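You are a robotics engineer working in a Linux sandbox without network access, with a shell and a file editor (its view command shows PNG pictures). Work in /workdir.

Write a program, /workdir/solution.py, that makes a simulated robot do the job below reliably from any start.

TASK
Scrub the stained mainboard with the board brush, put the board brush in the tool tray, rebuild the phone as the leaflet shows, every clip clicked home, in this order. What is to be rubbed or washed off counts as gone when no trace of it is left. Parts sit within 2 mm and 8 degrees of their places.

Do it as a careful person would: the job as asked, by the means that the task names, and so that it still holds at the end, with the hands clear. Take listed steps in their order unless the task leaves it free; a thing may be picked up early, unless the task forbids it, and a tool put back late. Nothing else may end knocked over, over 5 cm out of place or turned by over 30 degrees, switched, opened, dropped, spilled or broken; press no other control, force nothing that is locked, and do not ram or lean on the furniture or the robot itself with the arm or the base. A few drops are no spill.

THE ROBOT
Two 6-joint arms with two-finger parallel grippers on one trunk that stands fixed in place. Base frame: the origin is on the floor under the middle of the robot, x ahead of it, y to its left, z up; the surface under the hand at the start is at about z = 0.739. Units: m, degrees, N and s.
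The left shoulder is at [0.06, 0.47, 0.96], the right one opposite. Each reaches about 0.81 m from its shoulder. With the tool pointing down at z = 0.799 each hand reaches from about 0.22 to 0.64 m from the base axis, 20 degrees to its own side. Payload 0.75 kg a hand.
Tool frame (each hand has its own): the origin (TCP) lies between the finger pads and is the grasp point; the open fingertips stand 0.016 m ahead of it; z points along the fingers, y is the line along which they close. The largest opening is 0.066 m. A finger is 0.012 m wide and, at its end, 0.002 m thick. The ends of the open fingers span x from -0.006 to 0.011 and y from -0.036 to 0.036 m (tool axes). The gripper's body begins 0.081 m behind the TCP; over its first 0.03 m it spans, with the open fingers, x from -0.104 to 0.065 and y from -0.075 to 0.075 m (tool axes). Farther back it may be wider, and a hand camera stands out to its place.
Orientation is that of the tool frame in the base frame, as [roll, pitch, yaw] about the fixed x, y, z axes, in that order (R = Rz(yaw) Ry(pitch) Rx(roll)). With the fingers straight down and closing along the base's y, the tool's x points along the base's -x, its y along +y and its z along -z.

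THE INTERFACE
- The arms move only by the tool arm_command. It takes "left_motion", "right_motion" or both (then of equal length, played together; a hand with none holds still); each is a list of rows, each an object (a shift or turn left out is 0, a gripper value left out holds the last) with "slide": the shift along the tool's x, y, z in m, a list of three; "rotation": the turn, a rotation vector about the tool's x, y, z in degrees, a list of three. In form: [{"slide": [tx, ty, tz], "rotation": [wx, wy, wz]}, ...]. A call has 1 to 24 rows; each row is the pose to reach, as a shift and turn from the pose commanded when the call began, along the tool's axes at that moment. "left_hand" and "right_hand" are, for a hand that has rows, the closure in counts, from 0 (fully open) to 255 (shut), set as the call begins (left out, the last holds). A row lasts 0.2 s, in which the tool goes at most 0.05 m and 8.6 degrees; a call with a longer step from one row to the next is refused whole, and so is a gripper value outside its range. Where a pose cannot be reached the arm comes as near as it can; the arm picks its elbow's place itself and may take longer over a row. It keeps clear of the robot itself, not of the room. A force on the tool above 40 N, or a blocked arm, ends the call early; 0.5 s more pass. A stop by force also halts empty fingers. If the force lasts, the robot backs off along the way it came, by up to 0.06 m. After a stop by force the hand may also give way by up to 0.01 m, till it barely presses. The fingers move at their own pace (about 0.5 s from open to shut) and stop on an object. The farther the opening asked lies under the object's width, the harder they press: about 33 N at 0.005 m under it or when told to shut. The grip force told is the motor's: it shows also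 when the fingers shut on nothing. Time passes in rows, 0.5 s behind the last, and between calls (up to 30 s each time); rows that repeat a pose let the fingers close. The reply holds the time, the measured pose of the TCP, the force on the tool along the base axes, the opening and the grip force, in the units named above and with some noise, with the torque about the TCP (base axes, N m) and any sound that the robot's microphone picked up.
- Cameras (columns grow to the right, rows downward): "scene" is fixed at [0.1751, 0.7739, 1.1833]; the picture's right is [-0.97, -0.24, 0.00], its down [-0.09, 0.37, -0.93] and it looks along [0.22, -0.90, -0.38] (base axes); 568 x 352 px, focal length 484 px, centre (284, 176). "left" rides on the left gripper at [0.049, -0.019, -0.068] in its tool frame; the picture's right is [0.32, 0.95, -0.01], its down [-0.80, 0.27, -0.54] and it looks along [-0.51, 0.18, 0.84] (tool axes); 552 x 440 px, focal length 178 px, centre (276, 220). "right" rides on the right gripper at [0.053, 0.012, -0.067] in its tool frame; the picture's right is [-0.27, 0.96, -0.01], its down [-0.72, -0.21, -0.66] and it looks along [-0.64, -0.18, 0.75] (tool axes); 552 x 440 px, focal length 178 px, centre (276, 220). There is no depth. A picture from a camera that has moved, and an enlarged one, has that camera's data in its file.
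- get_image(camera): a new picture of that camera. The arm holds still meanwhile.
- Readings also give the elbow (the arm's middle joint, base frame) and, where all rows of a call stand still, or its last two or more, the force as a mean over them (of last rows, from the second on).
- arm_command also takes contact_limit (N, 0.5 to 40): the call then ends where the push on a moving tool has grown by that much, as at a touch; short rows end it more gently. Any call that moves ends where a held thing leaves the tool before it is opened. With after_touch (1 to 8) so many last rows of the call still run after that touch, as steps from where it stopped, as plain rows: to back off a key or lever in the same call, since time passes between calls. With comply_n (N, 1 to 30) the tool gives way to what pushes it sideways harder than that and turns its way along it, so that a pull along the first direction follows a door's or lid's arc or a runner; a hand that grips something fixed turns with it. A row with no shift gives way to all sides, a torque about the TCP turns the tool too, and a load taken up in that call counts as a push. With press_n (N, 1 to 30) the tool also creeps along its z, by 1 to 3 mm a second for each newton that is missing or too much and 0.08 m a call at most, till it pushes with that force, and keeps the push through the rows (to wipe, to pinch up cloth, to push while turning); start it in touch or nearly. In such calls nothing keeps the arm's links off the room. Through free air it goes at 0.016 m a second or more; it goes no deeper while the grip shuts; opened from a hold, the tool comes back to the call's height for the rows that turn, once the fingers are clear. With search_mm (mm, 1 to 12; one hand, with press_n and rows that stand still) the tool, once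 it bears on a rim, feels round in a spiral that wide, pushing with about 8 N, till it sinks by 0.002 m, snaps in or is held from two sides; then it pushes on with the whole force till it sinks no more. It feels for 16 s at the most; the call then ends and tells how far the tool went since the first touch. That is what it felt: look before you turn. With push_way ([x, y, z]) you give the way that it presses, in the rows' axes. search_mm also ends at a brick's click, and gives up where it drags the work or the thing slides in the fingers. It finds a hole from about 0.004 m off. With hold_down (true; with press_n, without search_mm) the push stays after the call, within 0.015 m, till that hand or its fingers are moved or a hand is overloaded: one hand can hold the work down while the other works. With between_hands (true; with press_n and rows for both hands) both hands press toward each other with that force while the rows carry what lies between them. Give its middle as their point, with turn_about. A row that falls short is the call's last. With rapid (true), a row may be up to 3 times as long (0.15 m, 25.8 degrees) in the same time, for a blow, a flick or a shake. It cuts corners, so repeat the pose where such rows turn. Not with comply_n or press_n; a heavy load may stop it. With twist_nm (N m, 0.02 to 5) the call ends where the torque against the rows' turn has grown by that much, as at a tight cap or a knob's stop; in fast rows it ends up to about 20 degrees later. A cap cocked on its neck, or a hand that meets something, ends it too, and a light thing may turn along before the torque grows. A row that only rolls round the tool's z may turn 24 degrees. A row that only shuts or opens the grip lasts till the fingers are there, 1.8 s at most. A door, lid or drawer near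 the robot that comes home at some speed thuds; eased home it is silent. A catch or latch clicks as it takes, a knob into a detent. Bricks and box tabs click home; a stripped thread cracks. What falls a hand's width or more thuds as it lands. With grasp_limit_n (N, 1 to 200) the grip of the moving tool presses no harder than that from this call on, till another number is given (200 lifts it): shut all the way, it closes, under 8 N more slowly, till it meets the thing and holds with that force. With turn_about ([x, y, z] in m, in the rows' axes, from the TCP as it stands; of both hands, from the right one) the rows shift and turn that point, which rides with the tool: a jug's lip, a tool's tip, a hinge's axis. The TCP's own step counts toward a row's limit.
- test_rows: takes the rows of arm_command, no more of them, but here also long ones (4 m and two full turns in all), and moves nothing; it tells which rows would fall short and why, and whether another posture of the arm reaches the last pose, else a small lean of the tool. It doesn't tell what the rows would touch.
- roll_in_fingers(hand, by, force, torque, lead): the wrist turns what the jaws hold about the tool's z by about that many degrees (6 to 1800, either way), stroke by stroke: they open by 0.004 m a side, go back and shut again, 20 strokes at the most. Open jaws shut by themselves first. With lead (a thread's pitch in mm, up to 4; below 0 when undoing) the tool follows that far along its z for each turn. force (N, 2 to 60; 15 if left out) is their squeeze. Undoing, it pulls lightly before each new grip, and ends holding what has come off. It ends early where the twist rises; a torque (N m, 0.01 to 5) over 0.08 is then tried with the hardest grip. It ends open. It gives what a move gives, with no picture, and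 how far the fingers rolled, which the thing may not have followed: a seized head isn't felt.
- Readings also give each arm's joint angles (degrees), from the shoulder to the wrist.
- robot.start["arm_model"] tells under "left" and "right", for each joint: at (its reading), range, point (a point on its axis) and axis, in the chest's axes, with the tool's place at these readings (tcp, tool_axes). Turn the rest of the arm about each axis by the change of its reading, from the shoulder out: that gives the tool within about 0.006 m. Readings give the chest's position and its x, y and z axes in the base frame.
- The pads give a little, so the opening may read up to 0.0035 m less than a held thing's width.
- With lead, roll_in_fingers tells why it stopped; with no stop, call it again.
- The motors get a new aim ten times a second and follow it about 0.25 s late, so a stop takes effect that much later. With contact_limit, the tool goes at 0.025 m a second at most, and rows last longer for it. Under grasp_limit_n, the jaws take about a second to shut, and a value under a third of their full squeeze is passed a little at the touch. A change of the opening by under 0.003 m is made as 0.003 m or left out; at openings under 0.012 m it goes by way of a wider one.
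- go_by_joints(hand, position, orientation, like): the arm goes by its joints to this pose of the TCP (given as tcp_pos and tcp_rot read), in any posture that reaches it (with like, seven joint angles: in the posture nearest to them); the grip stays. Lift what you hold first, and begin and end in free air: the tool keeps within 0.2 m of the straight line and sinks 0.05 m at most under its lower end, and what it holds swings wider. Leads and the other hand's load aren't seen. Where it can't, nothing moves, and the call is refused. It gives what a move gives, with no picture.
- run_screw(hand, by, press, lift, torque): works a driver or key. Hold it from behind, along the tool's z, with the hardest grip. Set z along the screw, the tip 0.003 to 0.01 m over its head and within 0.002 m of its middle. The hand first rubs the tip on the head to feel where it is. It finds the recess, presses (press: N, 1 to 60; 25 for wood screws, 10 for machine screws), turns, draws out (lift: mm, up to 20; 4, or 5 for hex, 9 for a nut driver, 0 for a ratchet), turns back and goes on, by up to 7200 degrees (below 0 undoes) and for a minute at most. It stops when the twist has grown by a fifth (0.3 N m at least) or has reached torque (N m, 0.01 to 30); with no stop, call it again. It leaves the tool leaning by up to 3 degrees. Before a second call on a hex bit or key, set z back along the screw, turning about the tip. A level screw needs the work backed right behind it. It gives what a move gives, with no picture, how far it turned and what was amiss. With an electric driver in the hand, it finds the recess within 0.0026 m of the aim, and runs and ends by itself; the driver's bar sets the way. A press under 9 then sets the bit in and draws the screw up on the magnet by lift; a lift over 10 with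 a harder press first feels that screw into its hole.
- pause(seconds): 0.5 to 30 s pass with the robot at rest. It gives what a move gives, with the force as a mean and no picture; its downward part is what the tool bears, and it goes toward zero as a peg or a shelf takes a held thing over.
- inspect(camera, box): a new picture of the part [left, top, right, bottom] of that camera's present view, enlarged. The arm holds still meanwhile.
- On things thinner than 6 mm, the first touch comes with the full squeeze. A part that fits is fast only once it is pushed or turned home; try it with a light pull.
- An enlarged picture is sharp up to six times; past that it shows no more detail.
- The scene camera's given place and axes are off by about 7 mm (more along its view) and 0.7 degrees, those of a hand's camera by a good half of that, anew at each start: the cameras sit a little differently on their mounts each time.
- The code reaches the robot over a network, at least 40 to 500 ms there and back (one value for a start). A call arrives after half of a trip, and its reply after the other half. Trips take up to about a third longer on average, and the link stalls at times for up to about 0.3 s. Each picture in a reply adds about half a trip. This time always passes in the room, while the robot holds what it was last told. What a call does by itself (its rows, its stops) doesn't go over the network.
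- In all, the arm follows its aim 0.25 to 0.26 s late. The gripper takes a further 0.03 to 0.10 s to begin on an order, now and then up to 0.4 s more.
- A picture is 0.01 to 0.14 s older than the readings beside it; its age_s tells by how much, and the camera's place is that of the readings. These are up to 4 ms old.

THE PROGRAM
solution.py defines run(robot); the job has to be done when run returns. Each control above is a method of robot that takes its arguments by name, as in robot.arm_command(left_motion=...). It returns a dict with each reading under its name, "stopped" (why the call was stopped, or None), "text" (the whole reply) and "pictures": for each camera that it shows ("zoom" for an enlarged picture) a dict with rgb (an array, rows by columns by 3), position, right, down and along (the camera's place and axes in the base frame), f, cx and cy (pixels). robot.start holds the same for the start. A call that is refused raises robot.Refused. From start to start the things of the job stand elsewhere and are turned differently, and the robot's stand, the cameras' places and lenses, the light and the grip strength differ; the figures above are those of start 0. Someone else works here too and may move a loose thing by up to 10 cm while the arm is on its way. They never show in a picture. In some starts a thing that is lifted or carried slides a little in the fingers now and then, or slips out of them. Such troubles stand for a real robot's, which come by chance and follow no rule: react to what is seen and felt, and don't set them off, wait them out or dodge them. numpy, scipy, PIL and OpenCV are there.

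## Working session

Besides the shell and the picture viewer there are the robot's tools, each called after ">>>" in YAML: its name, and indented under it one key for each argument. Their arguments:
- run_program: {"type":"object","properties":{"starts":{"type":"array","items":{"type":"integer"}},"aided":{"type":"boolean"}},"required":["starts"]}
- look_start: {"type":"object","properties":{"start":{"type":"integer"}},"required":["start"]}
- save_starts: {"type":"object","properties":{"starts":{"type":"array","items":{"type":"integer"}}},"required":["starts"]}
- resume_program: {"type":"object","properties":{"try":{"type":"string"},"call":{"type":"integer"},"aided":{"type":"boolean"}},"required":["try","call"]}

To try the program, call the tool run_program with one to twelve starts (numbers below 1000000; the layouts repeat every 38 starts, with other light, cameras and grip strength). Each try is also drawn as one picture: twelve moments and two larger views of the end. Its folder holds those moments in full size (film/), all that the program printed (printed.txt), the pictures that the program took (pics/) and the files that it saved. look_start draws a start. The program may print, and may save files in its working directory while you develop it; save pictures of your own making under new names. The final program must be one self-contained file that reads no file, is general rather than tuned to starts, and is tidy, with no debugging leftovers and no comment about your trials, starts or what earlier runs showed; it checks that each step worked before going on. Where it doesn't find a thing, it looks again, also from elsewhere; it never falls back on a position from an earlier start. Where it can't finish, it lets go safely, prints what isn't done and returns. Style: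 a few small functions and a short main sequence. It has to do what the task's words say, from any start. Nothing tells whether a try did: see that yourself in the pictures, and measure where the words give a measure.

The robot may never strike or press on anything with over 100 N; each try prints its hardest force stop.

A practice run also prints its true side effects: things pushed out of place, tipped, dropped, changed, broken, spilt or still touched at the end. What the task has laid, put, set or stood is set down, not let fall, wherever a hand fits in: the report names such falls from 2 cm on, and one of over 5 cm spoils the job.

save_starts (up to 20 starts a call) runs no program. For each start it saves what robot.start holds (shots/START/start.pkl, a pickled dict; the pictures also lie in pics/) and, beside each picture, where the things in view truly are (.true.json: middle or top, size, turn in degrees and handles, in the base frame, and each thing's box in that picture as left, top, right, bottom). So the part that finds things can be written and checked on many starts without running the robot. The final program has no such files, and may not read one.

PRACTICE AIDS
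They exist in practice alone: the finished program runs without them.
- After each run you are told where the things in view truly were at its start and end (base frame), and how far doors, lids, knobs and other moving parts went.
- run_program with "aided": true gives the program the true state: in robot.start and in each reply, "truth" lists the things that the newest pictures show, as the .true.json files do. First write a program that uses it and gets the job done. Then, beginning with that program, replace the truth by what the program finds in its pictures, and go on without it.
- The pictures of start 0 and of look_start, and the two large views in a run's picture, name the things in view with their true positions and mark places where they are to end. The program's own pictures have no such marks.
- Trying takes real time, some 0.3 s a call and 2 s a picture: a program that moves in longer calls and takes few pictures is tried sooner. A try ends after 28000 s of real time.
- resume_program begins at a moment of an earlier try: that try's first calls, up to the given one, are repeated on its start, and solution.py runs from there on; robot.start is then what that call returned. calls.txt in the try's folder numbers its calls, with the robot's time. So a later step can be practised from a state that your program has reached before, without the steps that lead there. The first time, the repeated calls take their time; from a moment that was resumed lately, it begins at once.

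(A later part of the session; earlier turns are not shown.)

```bash
cd /workdir; sed -n 175,226p src/b_shapes.py; sed -n 1,125p src/c_vision.py
```

```text
    + [([box(length + 2, width + 2, x, y), box(length, width, x, y)], FLOOR, FLOOR + 1.8, 35)
       for length, width, x, y in ((14, 14, -63.5, 22), (12, 12, -48, 22), (9, 9, -67, 6.5),
                                   (8.5, 15, -67, -8), (11, 11, -67, -24))]
    + [(rect(*rib), FLOOR, FLOOR + 2.4, 35)
       for rib in ((-60.3, -59.3, -32.5, 12.8), (-25.55, -24.55, -25, 32.5), (51, 52, -25, 32.5),
                   (-25, 51, -25, -24), (52, 73.5, 3.5, 4.5))])


def camera(width, body, barrel, height, lens, colour):
    return [(box(width, width), 0, body, colour), (disc(barrel), body, height, DARK),
            (disc(lens), None, height + .02, 36)]


def capped(outline, height, colour, cap, cap_colour):
    return [(outline, 0, height, colour), (cap, None, height + .02, cap_colour)]


PRISMS = {
    "selfie camera": camera(7.85, 2.6, 5.9, 4.8, 3.7, DARK),
    "coin motor": capped(disc(9.8), 3.6, None, disc(7.6), BLUE),
    "earpiece": capped(box(7.4, 13.8, radius=.5), 3.5, DARK, box(4.45, 10.05), PLATE),
    "wide camera": camera(10.75, 4.4, 8.75, 6.3, 5.15, GOLD),
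    "main camera": camera(12.7, 4.5, 10.3, 6.6, 6.15, None),
    "stained mainboard": [
        (polygon(3.65, 32.2, -10.45, 32.2, -10.45, 13.3, -29.35, 13.3, -29.35, -32.2, 29.35, -32.2, 29.35, -25.2,
                 3.65, -25.2), None, 2.1, TEAL),
        (box(10.5, 15, -3.6, 22.4), None, 3.3, PLATE), (box(12.8, 12.8, -19.7, -22.2), None, 3.3, PLATE),
        (box(11.85, 3.95, -20.2, 9), None, 3.15, GOLD), (box(5.5, 4.75, 25.05, -28.7), 2.1, 3.3, DARK)],
    "loudspeaker": capped(box(20, 26.6, radius=3), 4.45, DARK, box(13.1, 18.1), PLATE),
    "charging board": [
        (box(19.85, 34.85, radius=3), None, 2, GREEN), (box(5.05, 6, -5.5, 10.95), None, 2.9, GOLD),
        (box(6.1, 4.6, -5.5, -13.75), 2, 2.85, DARK), (box(7.4, 8.6, 6.05, 10.5, 1), 2, 3.5, PLATE)],
    "flat battery": capped(box(74.6, 55.4, radius=.5), 4.9, DARK, rect(-37.3, -30.45, -27.7, 27.7), GOLD),
    "link ribbon": [(box(54.3, 6), None, 1.35, ORANGE)] + [(box(5.9, 6, x), 0, 1.55, None) for x in (-30.1, 30.1)],
    "board shield": [
        (polygon(16.2, 29.85, 2.6, 29.85, 2.6, 12.95, -16.2, 12.95, -16.2, -29.85, 16.2, -29.85), 0, 1, WHITE),
        ([disc(13.95, 6.3), disc(12.55, 6.3)], None, 1.3, DARK)]
    + [(box(2, .55, x, y), None, 1.3, DARK) for x, y in ((12.9, 26.9), (12.9, -26.9), (-12.7, -26.9), (-12.7, 10))],
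    "fingerprint sensor": capped(disc(11.4), 1.7, None, disc(10.05), BLUE),
    "back cover": [([box(150.6, 69.6, radius=6), rect(-69.95, -41.1, 14.8, 28.9, 1), disc(13, -35.4)],
                    None, 1.6, BLUE)],
    "camera bezel": [(box(33.95, 19, radius=4), 0.2, 1.65, DARK)]
    + [prism for x in (-8, 8) for prism in ((disc(11.2, x), None, 2, PLATE), (disc(8.25, x), None, 2.1, BLACK))],
}

PRISMS["board brush"] = [(np.r_[side, side[::-1] * [1, -1]], None, top, ORANGE) for side, top in (
    (polygon(89.4, 1.5, 88, 3.3, 85, 4.8, 78, 5.8, 70, 5.8, 63, 5, 59, 3.1, 50, 3, 35, 3.4), 13.5),
    (polygon(35, 3.4, 20, 4.5, 12, 5.8, 4, 6.6, -12, 5.8, -30, 6.7), 10.6),
    (polygon(-30, 6.7, -47, 7.3, -60, 7.1, -75, 6.4, -85, 5, -89.3, 2.2), 7.6))] + [
    (rect(-70.5, -11, -4.2, 4.2, 1), None, 13, WHITE)]
BRISTLES = pose(75 * X, -3 * Y)     # their ends, in the brush's axes
BOARD_MIDDLE = np.array([-12.5, -8.5, 3.1])


# ------------------------------------------------------------------ seeing

def camera_pose(picture):
    T = pose(np.array(picture["position"]) * 1000)
    T[:3, :3] = Rotation.from_matrix(np.stack([picture[axis] for axis in ("right", "down", "along")], 1)).as_matrix()
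    return T


class View:
    """Pictures that one camera took without moving. Points are in the camera's axes."""

    def __init__(self):
        self.pictures, self.screens = [], []

    def add(self, picture):
        image = cv2.GaussianBlur(np.float32(picture["rgb"]), (0, 0), 0.7) + 12
        self.pictures.append((picture["f"], np.array([picture["cx"], picture["cy"]]) - 0.5, image))
        self.pictures.sort(key=lambda p: -p[0])

    def screen_off(self, bodies, keep=False):
        """Leave out what lies behind these convex bodies."""
        self.screens = self.screens if keep else []
        for corners in bodies:
            corners = np.c_[corners[:, :2], corners[:, 2].clip(3)]
            hull = corners[cv2.convexHull(np.float32(corners[:, :2] / corners[:, 2:]), returnPoints=False)[:, 0]]
            self.screens.append(unit(np.cross(np.roll(hull, -1, 0), hull)))

    def flattened(self, plane, half, cell):
        """A view with just a square of a plane in it, as an eye far over it would see that; and this eye's pose."""
        image, shown = top_view(self, plane, half, cell)
        view, far = View(), 1e4
        view.pictures = [(far / cell, np.full(2, (len(image) - 1) / 2), np.where(shown[..., None], image, np.nan)[::-1].copy())]
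        return view, plane @ pose(far * Z, 180 * X)

    def clear(self, points, margin=0.5):
        free = points[:, 2] > 10
        for normals in self.screens:
            free &= (points @ normals.T).max(1) > margin
        return free

    def sample(self, points):
        """The colours at rows of points, each row from the sharpest picture that holds it, and its focal length."""
        rays = points[..., :2] / np.maximum(points[..., 2:], 1)
        colours, focal = np.full(points.shape, 12, np.float32), np.zeros(len(points))
        for f, centre, image in self.pictures:
            pixels = np.float32(rays * f + centre)
            inside = (focal == 0) & ((pixels > 1) & (pixels < np.array(image.shape[1::-1]) - 2)).all((1, 2))
            if inside.any():
                colours[inside], focal[inside] = cv2.remap(image, pixels[inside], None, cv2.INTER_LINEAR), f
        return colours, focal


class Edges:
    """How well the pictures show each edge point of a shape, at steps across the edge."""

    def __init__(self, view, edges, T, reach, step):
        points, ways, change = (part[view.clear(apply(T, edges[0]))] for part in edges)
        seen, along = apply(T, points), ways @ T[:3, :3].T
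        across = unit(np.cross(seen, along))
        self.step, self.offsets = step, step * np.arange(-round(reach / step), round(reach / step) + 1)
        line = seen[:, None] + across[:, None] * self.offsets[:, None]
        colours, focal = view.sample(np.concatenate([line + s * along[:, None] for s in (-.3, 0, .3)], 1))
        ok = focal > 0
        colours = colours[ok].reshape(-1, 3, len(self.offsets), 3).mean(1)
        slope = 3 * gaussian_filter1d(colours, 1.2, axis=1, order=1, mode="nearest")
        self.pixel = seen[ok, 2] / focal[ok]
        contrast = slope / colours * np.maximum(1, self.pixel / step)[:, None, None]
        expected = np.nan_to_num(change[ok])[:, None]
        fitting = np.where(norm(expected, axis=2) > 0.5, (1.5 * (unit(contrast) * unit(expected)).sum(2) + .3).clip(0, 1), 1)
        power = (contrast ** 2).sum(2)
        self.score, self.strength = fitting * power / (power + 0.2 ** 2), fitting * norm(slope, axis=2)
        self.weight = np.where(norm(change[ok], axis=1) < 0.3, 0.3, 1)
        self.points, across = points[ok], across[ok] @ T[:3, :3]
        self.slopes = np.c_[across, np.radians(np.cross(self.points, across))]

    def nearest(self, spread):
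        """The offset of the likeliest edge at each point, and its score."""
        m, rows = self.strength, np.arange(len(self.strength))
        peak = np.pad((m[:, 1:-1] > m[:, :-2]) & (m[:, 1:-1] >= m[:, 2:]), ((0, 0), (1, 1)))
        merit = peak * self.score * np.sqrt(m) * np.exp(-0.5 * (self.offsets / spread) ** 2)
        k = merit.argmax(1).clip(1, len(self.offsets) - 2)
        a, b, c = m[rows, k - 1], m[rows, k], m[rows, k + 1]
        return (self.offsets[k] + self.step * (0.5 * (a - c) / (a - 2 * b + c - 1e-9)).clip(-1, 1),
                (peak * self.score)[rows, k])

    def best_move(self, covariance):
        """A random search, within the prior, for the small motion that puts most points on edges."""
        random, root = np.random.default_rng(0), np.linalg.cholesky(covariance)
        some = np.arange(0, len(self.score), len(self.score) // 300 + 1)
        slopes = self.slopes[some] @ root / self.step
        typical = np.sqrt((slopes ** 2).sum(1).mean())
        best = np.zeros((1, 6))
        for spread in (1.3, 0.6, 0.3, 0.15):
            score = gaussian_filter1d(self.score[some], max(0.5, typical * spread / 5), axis=1) * self.weight[some, None]
            tries = np.r_[best, best[np.arange(1200) % len(best)] + spread * random.normal(size=(1200, 6))]
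            k = (tries @ slopes.T + len(self.offsets) / 2).astype(int).clip(0, len(self.offsets) - 1)
            merit = score[np.arange(len(some)), k].mean(1) - 0.002 * (tries ** 2).sum(1)
            best = tries[np.argsort(-merit)[:12]]
        return root @ best[0]


def refine(view, shape, T, prior, move, search):
    """Improve the motion from T to a shape in a view, first searching within a covariance.

    Gives the share of the edges found, the motion, its information matrix and a narrower covariance to search.
    """
    start = T @ nudge(move)
    visible = shape.edges(inv(start)[:3, 3])
    edges = Edges(view, visible, start, 1, 1)
    if len(edges.pixel) < 12:
        return 0.0, move, np.zeros((6, 6)), None
    fine = max(0.12, np.percentile(edges.pixel, 25))
    spread = edges.slopes.T @ edges.slopes / len(edges.slopes)
    doubt = np.sqrt(np.trace(spread @ search))
    edges = Edges(view, visible, start, 3.5 * doubt + 3 * fine, max(fine, doubt / 12))
    if len(edges.pixel):
        move = as_vector(nudge(move) @ nudge(edges.best_move(search)))
    for reach in (max(6 * fine, doubt / 2), 5 * fine, 4 * fine, 3.5 * fine):
        edges = Edges(view, visible, T @ nudge(move), reach + fine, max(0.7 * fine, reach / 10))
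        offset, score = edges.nearest(reach / 1.5)
        noise = np.hypot(0.07, 0.3 * edges.pixel) * np.sqrt(5 / shape.step)
        step = np.zeros(6)
        for _ in range(4):
```

```bash
cd /workdir; cat src/d_parts.py src/e_arm.py src/f_plan.py
```

```text
class Item(Thing):
    """A thing to be carried.

    grips: middle, direction and width of the places to pinch it, and what speaks against each;
    waist: at what height it is pinched; depth: how far under that the fingertips reach.
    """

    def __init__(self, name, fold, grips, waist, depth):
        super().__init__(name, Shape(PRISMS[name]), fold)
        self.grips, self.waist, self.depth = grips, waist, depth
        self.small, self.thin = self.shape.radius < 12, depth > waist
        self.clutter, self.misses = None, []


class Part(Item):
    """A part of the phone, with its place in the frame and the points where it is pressed till it clicks."""

    def __init__(self, name, seat, *description, buttons=()):
        super().__init__(name, *description)
        self.seats, self.buttons = [pose(seat, 360 * k / self.fold * Z) for k in range(self.fold)], buttons


def across(length, width):
    return [(0, 0, 0, width, 0), (0, 0, 90, length, 0)]


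def square(width):
    return across(width, width) + [(0, 0, yaw, 1.4 * width, 3) for yaw in (45, 135)]


def around(diameter):
    return [(0, 0, yaw, diameter, 0) for yaw in range(0, 180, 15)]


HEAD_GRIP, HANDLE_GRIPS = [(75, 0, 0, 10.2, 0)], [(x, 0, 0, 13, abs(x + 15) / 60) for x in (-55, -15, 10, 45)]


def phone_parts():
    """The parts in the order of the leaflet."""
    middle = [(0, 0)]
    return [
        Part("selfie camera", (-67, 6.5, FLOOR), 4, square(7.85), 2.4, 1.4, buttons=middle),
        Part("coin motor", (-67, -24, FLOOR), 24, around(9.8), 2.2, 1.8),
        Part("earpiece", (-67, -8, FLOOR), 2, across(7.4, 13.8), 2.2, 1.4),
        Part("wide camera", (-48, 22, FLOOR), 4, square(10.75), 2.4, 1.8, buttons=middle),
        Part("main camera", (-63.5, 22, FLOOR), 4, square(12.7), 2.4, 1.8, buttons=middle),
        Part("stained mainboard", (-29.65, 0, FLOOR), 1, [(-12.85, -7, 90, 33, 0), (-20, -9.45, 0, 45.5, 4)], 1.5, 3),
        Part("loudspeaker", (62.7, 18.4, FLOOR), 2, across(20, 26.6), 2.4, 1.8, buttons=middle),
        Part("charging board", (62.8, -14.3, FLOOR), 1, across(19.85, 34.85), 1.5, 3),
        Part("flat battery", (13.25, 4.1, FLOOR), 1, [(x, 0, 0, 55.2, (x / 20) ** 2) for x in (0, -14, 14, -28, 28)], 2.3, 2),
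        Part("link ribbon", (26.2, -28.4, FLOOR + 2.6), 2, [(0, 0, 0, 6, 0)], 0.9, 2.4, buttons=middle),
        Part("board shield", (-42, 0, FLOOR + 2.9), 1, [(0, -6, 90, 32.4, 0), (-7, -8.45, 0, 42.8, 4)], 0.5, 2.7,
             buttons=[(-2, -6)]),
        Part("fingerprint sensor", (-35.6, 0, FLOOR + 4.1), 24, around(11.6), 1.2, 3, buttons=middle),
        Part("back cover", (0, 0, 8.8), 1, [(-53, -10, 0, 49.4, 0), (-58.6, 0, 90, 33.4, 0.5)], 1.1, 2.9,
             buttons=[(0, 0), (55, 0), (-58, -8)]),
        Part("camera bezel", (-55.6, 21.8, 10.4), 2, across(33.9, 19), 1.1, 2.6, buttons=middle)]


# -------------------------------------------------------------------- arms

class Trouble(Exception):
    """A step did not work."""


class Lost(Exception):
    """A thing is nowhere to be found."""


def rows_between(A, B, shift, turn):
    """In how many steps of at most this shift and turn the pose A gets to B."""
    move = as_vector(inv(A) @ B)
    return int(max(norm(move[:3]) / shift, norm(move[3:]) / turn)) + 1


def hand_pose(tip, yaw, lean=0):
    """The tool pose with the fingertips there, pointing down and leaning toward the heading yaw."""
    return pose(tip, yaw * Z) @ spin((180 - lean) * Y) @ pose(-TIP)


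class Arm:
    """One arm, commanded joint by joint so that its sag and friction can be allowed for."""
    # Command minus angle, in the middle of the friction, for the levers of the upper arm, the forearm and the hand.
    SAG = -np.array([[0, 0, 0], [.96, .64, .13], [0, .45, .08], [0, 0, 0], [0, 0, .35], [0, 0, 0]])
    FRICTION = np.array([.33, .66, .42, .14, .12, .27])     # half the dead band; the shoulder's per degree of sag
    SCATTER = np.array([.06, .12, .18, .14, .2, .12])       # of where a joint comes to rest
    STIFFNESS = np.radians([43, 265, 227, 10, 37, 10.4]) * 1000     # N mm per degree
    LIFT_LIMIT = 69.9

    def __init__(self, robot, belief, side):
        self.robot, self.belief, self.side = robot, belief, side
        self.slot, self.load, self.clicks, self.q = belief.reserve(belief.ARM_DOUBT), None, 0, 0
        belief.lasting += list(self.slot)
        self.fence = SHOULDER["right"][1]       # how far to the right it goes of its own accord
        self.read(robot.start)
        picture = robot.start["pictures"][side]
        self.focal, self.middle = picture["f"], np.array([picture["cx"], picture["cy"]])
        self.given_mount, self.mount_readings = inv(forward(side, self.q)) @ camera_pose(picture), []
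        self.command, self.trim, self.friction = self.q, np.zeros(6), self.FRICTION
        self.trim_doubt, self.friction_doubt = (0.5 * self.SCATTER) ** 2, (0.12 * self.FRICTION) ** 2
        self.fingers = Thing("fingers", None)
        belief.put(self.fingers, np.eye(4), np.zeros(6), self)

    def call(self, control, **arguments):
        try:
            reply = getattr(self.robot, control)(**arguments)
        except self.robot.Refused as refusal:
            raise Trouble(f"{control} was refused: {refusal}") from None
        self.clicks += sum(line.count("snap") for line in reply["text"].splitlines() if line.startswith("heard"))
        return reply

    # what is known about it

    def read(self, reply):
        def value(name):
            return np.array(reply[f"{self.side}_{name}"], float)
        before, self.q = self.q, np.delete(value("joint angles"), 2)
        self.travel = min(1, norm((self.q - before) * [1, 1, .5, 1, .5, .3]) / 30)
        self.belief.loosen(self.slot, np.sqrt(self.travel) * self.belief.ARM_DRIFT)
        self.poses = [pose(value("tcp_pos") * 1000,
                           Rotation.from_euler("xyz", value("tcp_rot"), degrees=True).as_rotvec(degrees=True))]
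        self.angles, self.force, self.opening = self.q, value("contact_force"), 1000 * value("opening")
        self.squeeze, self.reply, self.view = value("finger_force"), reply, View()
        self.fuse()

    def fuse(self):
        """The joint angles that agree best with all readings taken at this posture."""
        back = inv(forward(self.side, self.angles))
        weight = np.sqrt(len(self.poses)) / np.array([.12, .12, .12, .05, .05, .05])
        miss = np.mean([as_vector(back @ T) for T in self.poses], 0)
        A = np.r_[jacobian(self.side, self.angles) * weight[:, None], np.eye(6) / 0.04]
        self.q = self.angles + np.linalg.lstsq(A, np.r_[miss * weight, np.zeros(6)], rcond=None)[0]

    @staticmethod
    def levers(q):
        return np.sin(np.radians([q[1] + 11, q[1] + q[2], q[1] + q[2] + q[4]]))

    def bending(self, q):
        """How each offset and bend of the error model shows in the joints."""
        return np.c_[np.eye(6), np.eye(6)[:, [1, 2, 4]] * (self.levers(q) - [.85, .95, 0])]

    def sensitivity(self):
        J = jacobian(self.side, self.q + self.offsets(self.q))
        return np.c_[J @ self.bending(self.q), np.r_[self.tool[:3, :3].T, np.zeros((3, 3))]]

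    def offsets(self, q):
        return self.bending(q) @ self.belief.state[self.slot[:9]]

    def pose_at(self, q):
        return pose(self.belief.state[self.slot[9:12]]) @ forward(self.side, q + self.offsets(q))

    def joints_for(self, T):
        q = inverse(self.side, pose(-self.belief.state[self.slot[9:12]]) @ T)
        return q - self.offsets(q - self.offsets(q))

    @property
    def tool(self):
        return self.pose_at(self.q)

    @property
    def tip(self):
        return apply(self.tool, TIP)

    @property
    def mount(self):
        return self.given_mount @ nudge(self.belief.state[self.slot[12:]])

    @property
    def eye(self):
        return self.tool @ self.mount

    # its camera

    def snap(self, point=None, size=0):
        """Add a picture to the view from this posture: whole, or enlarged to a patch of that size at the point."""
        while self.travel > 0.01:
            self.read(self.call("pause", seconds=0.5))
        if point is None:
            picture = self.call("get_image", camera=self.side)["pictures"][self.side]
        else:
            seen = apply(inv(self.eye), point)
            scale = self.focal / max(seen[2], 10)
            half = self.middle * np.clip(size * scale / (2 * self.middle[1]), 1 / 6, 1)
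            centre = np.clip(seen[:2] * scale + self.middle, half, 2 * self.middle - half)
            box = [float(v) for v in np.r_[centre - half, centre + half]]
            picture = self.call("inspect", camera=self.side, box=box)["pictures"]["zoom"]
        told = camera_pose(picture) @ inv(self.given_mount)
        self.mount_readings.append(as_vector(inv(told) @ self.poses[0]))
        self.poses.append(told @ nudge(np.mean(self.mount_readings, 0)))
        self.fuse()
        self.view.add(picture)
        DEBUG.picture(self, picture)

    def sight(self, hiding=()):
        """The view from this posture, but for what the fingers and these things hide, and its eye."""
        bodies = [apply(self.tool, blade) for blade in Fingers(self.opening).blades(60)]
        bodies += [apply(thing.place, thing.shape.points) for thing in hiding]
        self.view.screen_off([apply(inv(self.eye), body) for body in bodies])
        return self.view, self.eye

    def see(self, thing, least=0.35, within=0, yaws=(-6, -3, 0, 3, 6), hiding=()):
        """Match a thing in the pictures taken at this posture, after a search within so many mm of its place."""
        if thing is not self.fingers:
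            self.sight(hiding)
        hints, shape = [None], thing.shape
        if within:
            T, _, S = self.belief.expect(self, thing)
            ray = inv(T)[:3, 3]
            doubt = np.sqrt(ray @ S[:3, :3] @ ray) / (ray @ ray)
            planes = [pose(k * doubt * T[:3, 3]) @ T @ pose(shape.face * Z)
                      for k in ((-1.6, -0.8, 0, 0.8, 1.6) if doubt * shape.radius > 1.5 * shape.step else (0,))]
            hints += [Survey(self.view, plane, shape.radius + 5 * shape.step + within, shape.step).find(shape, yaws)[0][1]
                      for plane in planes]
        return self.belief.observe(self, self.view, thing, least, hints)

    # its motion

    def dead_band(self, q):
        """What the friction's measure is multiplied by: the shoulder's grows with its load."""
        return np.array([1, -self.SAG[1] @ self.levers(q), 1, 1, 1, 1])

    def lead(self, q, ways=0, force=0):
        """The command that brings the joints, moving these ways, to these angles with the tool bearing down so hard."""
        down = -force * forward(self.side, q)[2, :3]
        give = np.degrees(jacobian(self.side, q).T) @ np.r_[down, np.radians(np.cross(TIP, down))] / self.STIFFNESS
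        return q + self.SAG @ self.levers(q) + self.trim + ways * self.friction * self.dead_band(q) + give

    def swing(self, T):
        """Go through free air by the joints. This also sets the command to a known pose."""
        q = self.lead(self.joints_for(T))
        aim = forward(self.side, q)
        angles = Rotation.from_matrix(aim[:3, :3]).as_euler("xyz", degrees=True)
        self.read(self.call("go_by_joints", hand=self.side, position=list(aim[:3, 3] / 1000), orientation=list(angles),
                            like=list(np.insert(q, 2, 0))))
        self.command = q

    def send(self, commands, opening=None, **options):
        """Play rows of joint commands."""
        if opening is not None:
            options[f"{self.side}_hand"] = int(round(255 * np.clip(1 - opening / 66, 0, 1)))
        rows = [self.command]
        for q in np.minimum(commands, [360, self.LIFT_LIMIT, 360, 360, 360, 360]):
            n = rows_between(forward(self.side, rows[-1]), forward(self.side, q), 46, 8)
            rows += list(np.linspace(rows[-1], q, n + 1)[1:])
        for k in range(1, len(rows), 24):
            chunk, back = rows[k:k + 24], inv(forward(self.side, self.command))
            moves = [as_vector(back @ forward(self.side, q)) for q in chunk]
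            options[f"{self.side}_motion"] = [{"slide": list(m[:3] / 1000), "rotation": list(m[3:])} for m in moves]
            self.read(self.call("arm_command", **options))
            self.command = self.q if self.reply["stopped"] else chunk[-1]
            DEBUG.move(self)
            if self.reply["stopped"] and (self.load or "left the tool" not in self.reply["stopped"]):
                raise Trouble(self.reply["stopped"])
            if self.reply["stopped"]:
                return self.send(rows[k:])
            if "out of reach" in self.reply["text"]:
                self.swing(pose([2, 0, 2]) @ self.tool)

    def grip(self, opening, rows=3, **options):
        self.send([self.command] * rows, opening, **options)

    def go(self, *goals, pace=30, force=0, **options):
        """Move the tool in straight lines through these poses, easing out of the first and into the last."""
        poses = [self.tool]
        for start, goal in zip([self.tool, *goals], goals):
            n = rows_between(start, goal, pace, 6.5)
            poses += [between(start, goal, step / n) for step in range(1, n + 1)]
        poses[1:1] = [between(*poses[:2], 0.3)]
        poses[-1:-1] = [between(*poses[-2:], 0.65)]
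        path = [self.joints_for(T) for T in poses[1:]]
        ways = np.tanh(np.diff([self.q, *path], axis=0) / [.02, .01, .01, .2, .2, .15])
        self.send([self.lead(q, way, force) for q, way in zip(path, ways)], **options)

    def rise(self, height, pace=6):
        self.go(raised(self.tool, height), pace=pace)

    def adjust(self, step):
        """Make one small step of the joints, and learn their trim and friction from the miss."""
        before, way = self.q, np.tanh(step / [.01, .01, .01, .2, .2, .15])
        command = self.lead(before + step, way)
        if abs(command - self.command)[:3].max() < 0.15 and not step[1]:
            # The motors ignore a command that barely changes, so vary the shoulder's within its dead band.
            command[1] += np.copysign(0.2, command[1] - self.command[1])
        self.send([command])
        stuck = (abs(self.q - before) < 0.04) * [1, 1, 1, 0, 0, 1]
        miss, way = (before + step - self.q + 0.1 * way * stuck).clip(-.5, .5), way * self.dead_band(before)
        gain = (step != 0) / (self.trim_doubt + way ** 2 * self.friction_doubt + self.SCATTER ** 2)
        self.trim = (self.trim + gain * self.trim_doubt * miss).clip(-2.5 * self.SCATTER, 2.5 * self.SCATTER)
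        self.friction = (self.friction + gain * self.friction_doubt * way * miss).clip(*np.outer([.5, 1.6], self.FRICTION))
        self.trim_doubt = self.trim_doubt * (1 - gain * self.trim_doubt) + (0.02 * self.FRICTION) ** 2
        self.friction_doubt = self.friction_doubt * (1 - gain * way ** 2 * self.friction_doubt) + (0.02 * self.FRICTION) ** 2

    def steer(self, goal, points, across, upright, tries=40):
        """Adjust the joints till these points of the tool are within so many mm of where the goal has them."""
        scale = np.r_[np.tile([across, across, upright], len(points)), 2.5, 2.5, 2.5]
        self.trim_doubt = np.maximum(self.trim_doubt, (0.3 * self.SCATTER) ** 2)
        for attempt in range(tries + 1):
            T = self.tool
            J = np.kron(np.eye(2), T[:3, :3]) @ jacobian(self.side, self.q + self.offsets(self.q))
            levers = np.radians(np.dot(points, T[:3, :3].T))
            A = np.vstack([J[:3] + np.cross(J[3:].T, lever).T for lever in levers] + [J[3:]]) / scale[:, None]
            miss = np.r_[(apply(goal, points) - apply(T, points)).ravel(), as_vector(goal @ inv(T))[3:]] / scale
            DEBUG.steer(self, attempt, miss * scale, len(points))
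            if abs(miss).max() < 1 + attempt / tries or attempt == tries:
                DEBUG.steered(self)
                return abs(miss).max() < 2
            self.adjust(self.best_step(A, miss))

    @staticmethod
    def best_step(A, miss):
        """The step that removes the miss with the fewest of the three heavy joints, which stay put when unused."""
        for heavy in ((0, 0, 0), (0, 1, 0), (0, 0, 1), (1, 0, 0), (0, 1, 1), (1, 1, 0), (1, 1, 1)):
            used = A * [*heavy, 1, 1, 1]
            step = np.linalg.solve(used.T @ used + 0.3 * np.eye(6), used.T @ miss)
            if abs(A @ step - miss).max() < 0.85 - 0.15 * sum(heavy):
                break
        return step

    def push(self, force, T):
        """Bear down with this force on what holds the tool up at the pose T."""
        command = self.lead(self.joints_for(T), np.sign(force) * np.eye(6)[1], force)
        self.send([(self.command + command) / 2, command])


# ---------------------------------------------------------------- planning

CARRY = 46      # how high over the table the fingertips travel
BODY = np.c_[polygon(65, 25, 0, 50, -104, 25, -104, -25, 0, -50, 65, -25), np.full(6, -81)]    # the gripper's corners
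SHANKS = np.concatenate([Fingers(20).blades(length) for length in (25, 50)])[:, [4, 7]].reshape(-1, 3)


def hand_angles(T):
    """The yaw and the lean of a tool pose."""
    yaw = heading(T[:, 1]) - 90
    return yaw, heading([-T[2, 2], T[:3, 2] @ spin(yaw * Z)[:3, 0]])


def spread(poses, points):
    """The points at each of many poses."""
    return points @ np.swapaxes(poses[..., :3, :3], -1, -2) + poses[..., None, :3, 3]


def off_trunk(T):
    """How far the gripper's body stays from the robot's own at these tool poses."""
    return (spread(T, BODY) @ [1, 0, 0.3]).min(-1) - 434


def strain(arm, T):
    """How awkward tool poses are for an arm; infinite where it cannot take them."""
    q = inverse(arm.side, T) - arm.offsets(np.array([0, 62, 45, 0, 45, 0]))
    _, lift, elbow, twist, bend, roll = np.moveaxis(abs(q), -1, 0)
    lean = np.degrees(np.arccos(np.clip(-T[..., 2, 2], -1, 1)))
    terms = [lean / 40, (55 - elbow) / 15, (lift - 64) / 4, twist / 70, (28 - bend) / 15, roll / 300, 1 - off_trunk(T) / 35]
    possible = (lift < 70) & (elbow > 20) & (twist < 100) & (bend > 15) & (bend < 118) & (roll < 160) & (terms[-1] < 1)
    return np.where(possible, np.square(np.maximum(terms, 0)).sum(0), np.inf)


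def effort(bench, T):
    """The strain of tool poses for each arm; infinite too where the hand would meet the jig or the trays."""
    cost = np.array([strain(arm, T) for arm in bench.arms])
    some = np.isfinite(cost).any(0)
    x, y, z = np.moveaxis(spread(inv(bench.phone.pose) @ T[some], np.r_[BODY, SHANKS]), -1, 0)
    blocked = ((abs(x) < 102) & (abs(y) < 60) & (z < 7)).any(1) | (z[:, :len(BODY)] < 16 - JIG).any(1)
    cost[:, some] += np.where(blocked, np.inf, 0)
    return cost


def aloft(arm, T, height=CARRY):
    return raised(T, max(0, arm.belief.table + height - apply(T, TIP)[2]))


def in_reach(arm, T, elbow=45):
    """The pose, shifted as far as it takes to keep the hand over the bench and the elbow bent."""
    T = pose([max(0, 25 - off_trunk(T)), max(0, arm.fence - T[1, 3]), 0]) @ T
    inward = pose(-2 * unit((T[:3, 3] - SHOULDER[arm.side]) * [T[0, 3] > 330, 1, 0]))
    while arm.joints_for(T)[2] < elbow:
        T = inward @ T
    return T


def route(arm, A, B):
    """Tool poses from A to B along which the wrist stays within its limits and a held thing stays level."""
    (yaw_a, lean_a), (yaw_b, lean_b) = hand_angles(A), hand_angles(B)
    q_a, q_b = arm.joints_for(A), arm.joints_for(B)
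    turn = wrap(yaw_b - yaw_a)
    for turn in (turn, turn - np.copysign(360, turn)):
        n = int(max(norm(B[:3, 3] - A[:3, 3]) / 29, np.hypot(turn, lean_b - lean_a) / 6.3)) + 1
        stops = np.linspace([*apply(A, TIP), yaw_a, lean_a], [*apply(B, TIP), yaw_a + turn, lean_b], n + 1)
        path = [in_reach(arm, hand_pose(s[:3], *s[3:]), min(40, q_a[2], q_b[2])) for s in stops[1:-1]] + [B]
        q = np.array([q_a] + [arm.joints_for(T) for T in path])
        if abs(np.diff(q, axis=0)).max() < 45 and abs(q[1:, [3, 5]]).max() < 172 and q[:, 4].max() < 124:
            return path
    return None


def pinch(lean, depth):
    """The tool pose with the blades centred on the origin and their lowest corner so far under it."""
    T = hand_pose([0, 0, 5 * abs(np.sin(np.radians(lean))) - depth], 0, lean)
    blade = apply(T, np.r_[BLADE_END[1:3], BLADE_END[1:3] + 30 * BLADE_TAPER[1:3]])
    corner = blade[:2, 2].argmin()
    sides = [np.interp(0, blade[i, 2] + [0, 1e-3, 2e-3], blade[i, 0]) for i in ([corner, 0, 2], [corner, 1, 3])]
    return pose(-np.mean(sides) * X) @ T


def on_posts(item, table):
    return tilt(item.pose) < 10 and POST - 4 < item.pose[2, 3] - table < POST + 4.5


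def grasps(item, table):
    """All ways to pinch an item where it lies: tool poses, widths, and what speaks against each."""
    options, floor = [], table + TRAY if on_posts(item, table) else item.foot
    for x, y, yaw, width, against in item.grips:
        centre, closing = apply(item.pose, [x, y, item.waist]), (item.pose @ spin(yaw * Z))[:3, 1]
        fingers = Fingers(width + 6).outline()[::7]
        for lean in range(-40, 51, 5):
            T = pinch(lean, min(item.depth, centre[2] - floor))
            for flip, shift in product((-90, 90), (0,) if item.thin else (0, -3.5, 3.5)):
                G = pose(centre, (heading(closing) + flip) * Z) @ pose(shift * X) @ T
                crowded = 0 if on_posts(item, table) else item.clutter(apply(inv(item.pose) @ G, fingers))
                missed = sum(np.exp(-(norm(as_vector(inv(G) @ item.pose @ M)[3:]) / 25) ** 2) for M in item.misses)
                options.append((G, width, against + abs(shift) / 4 + 15 * closing[2] ** 2 + 25 * crowded + 2 * missed))
    return [np.array(column) for column in zip(*options)]


def hindrance(phone, T, widths):
    """How far fingers round things of these widths have to stay over the tool poses T, to clear what is in the phone."""
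    tips = np.array([np.concatenate(Fingers(width + 3).blades(4)) for width in widths])
    return np.maximum(0, -phone.shape.clearance(spread(inv(phone.pose) @ T, tips), 2.5))


def easiest(bench, cost, starts, ends, widths):
    """Of the ways to carry, indexed by arm, end and grasp, the cheapest that a wrist can follow."""
    for a, end, g in zip(*np.unravel_index(np.argsort(cost, None)[:150], cost.shape)):
        arm = bench.arms[a]
        if np.isfinite(cost[a, end, g]) and route(arm, aloft(arm, starts[g]), aloft(arm, ends[end, g])):
            return Carry(arm, starts[g], widths[g], ends[end, g], end, cost[a, end, g])
    return Carry(None, None, 0, None, 0, np.inf)


Carry = namedtuple("Carry", "arm start width end goal cost")


def plan_carry(bench, item, goals, stops=()):
    """The first leg of the easiest way to one of the goals, if need be by way of stops on the table."""
    starts, widths, against = grasps(item, bench.belief.table)
    ends = np.array([*goals, *stops])[:, None] @ inv(level(item.pose)) @ starts
    cost, is_stop = effort(bench, ends), np.arange(len(ends)) >= len(goals)
    if isinstance(item, Part):
        cost[:, ~is_stop] += (hindrance(bench.phone, ends[~is_stop], widths) / 3) ** 2
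    rest = np.where(is_stop, np.inf, 0)
    for _ in range(2):
        onward = (cost + rest[:, None]).min(1, keepdims=True)
        rest[is_stop] = 1.5 + 1.5 * item.thin + (cost + onward).min((0, 2))[is_stop]
    rest += norm(ends[:, 0, :3, 1] - starts[0, :3, 1], axis=1) * item.shape.radius / 150
    return easiest(bench, (effort(bench, starts) + against)[:, None] + cost + rest[:, None], starts, ends, widths)


def plan_turn(bench, item, stops):
    """The carry to one of the stops that turns an item farthest toward upright."""
    starts, widths, against = grasps(item, bench.belief.table)
    options = [(stop[:3, 3] + height * Z, heading(stop[:3, 3] - shoulder), lean) for stop in stops[::len(stops) // 6 + 1]
               for shoulder in SHOULDER.values() for lean in range(-45, 61, 5) for height in (8, 14, 20)]
    ends = np.array([hand_pose(*option) for option in options])
    up = unit(item.pose[:3, 2] @ starts[:, :3, :3] * [1, 0, 1])
    askew = np.degrees(np.arccos(np.clip(ends[:, 2, :3] @ up.T, -1, 1)))
    release = effort(bench, ends) + [(tip[2] - bench.belief.table) / 15 for tip, _, _ in options]
    cost = (effort(bench, starts) + against)[:, None] + release[..., None] + askew / 12 + 5 * (askew > 91)
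    return easiest(bench, cost, starts, np.broadcast_to(ends[:, None], (*askew.shape, 4, 4)), widths)
```

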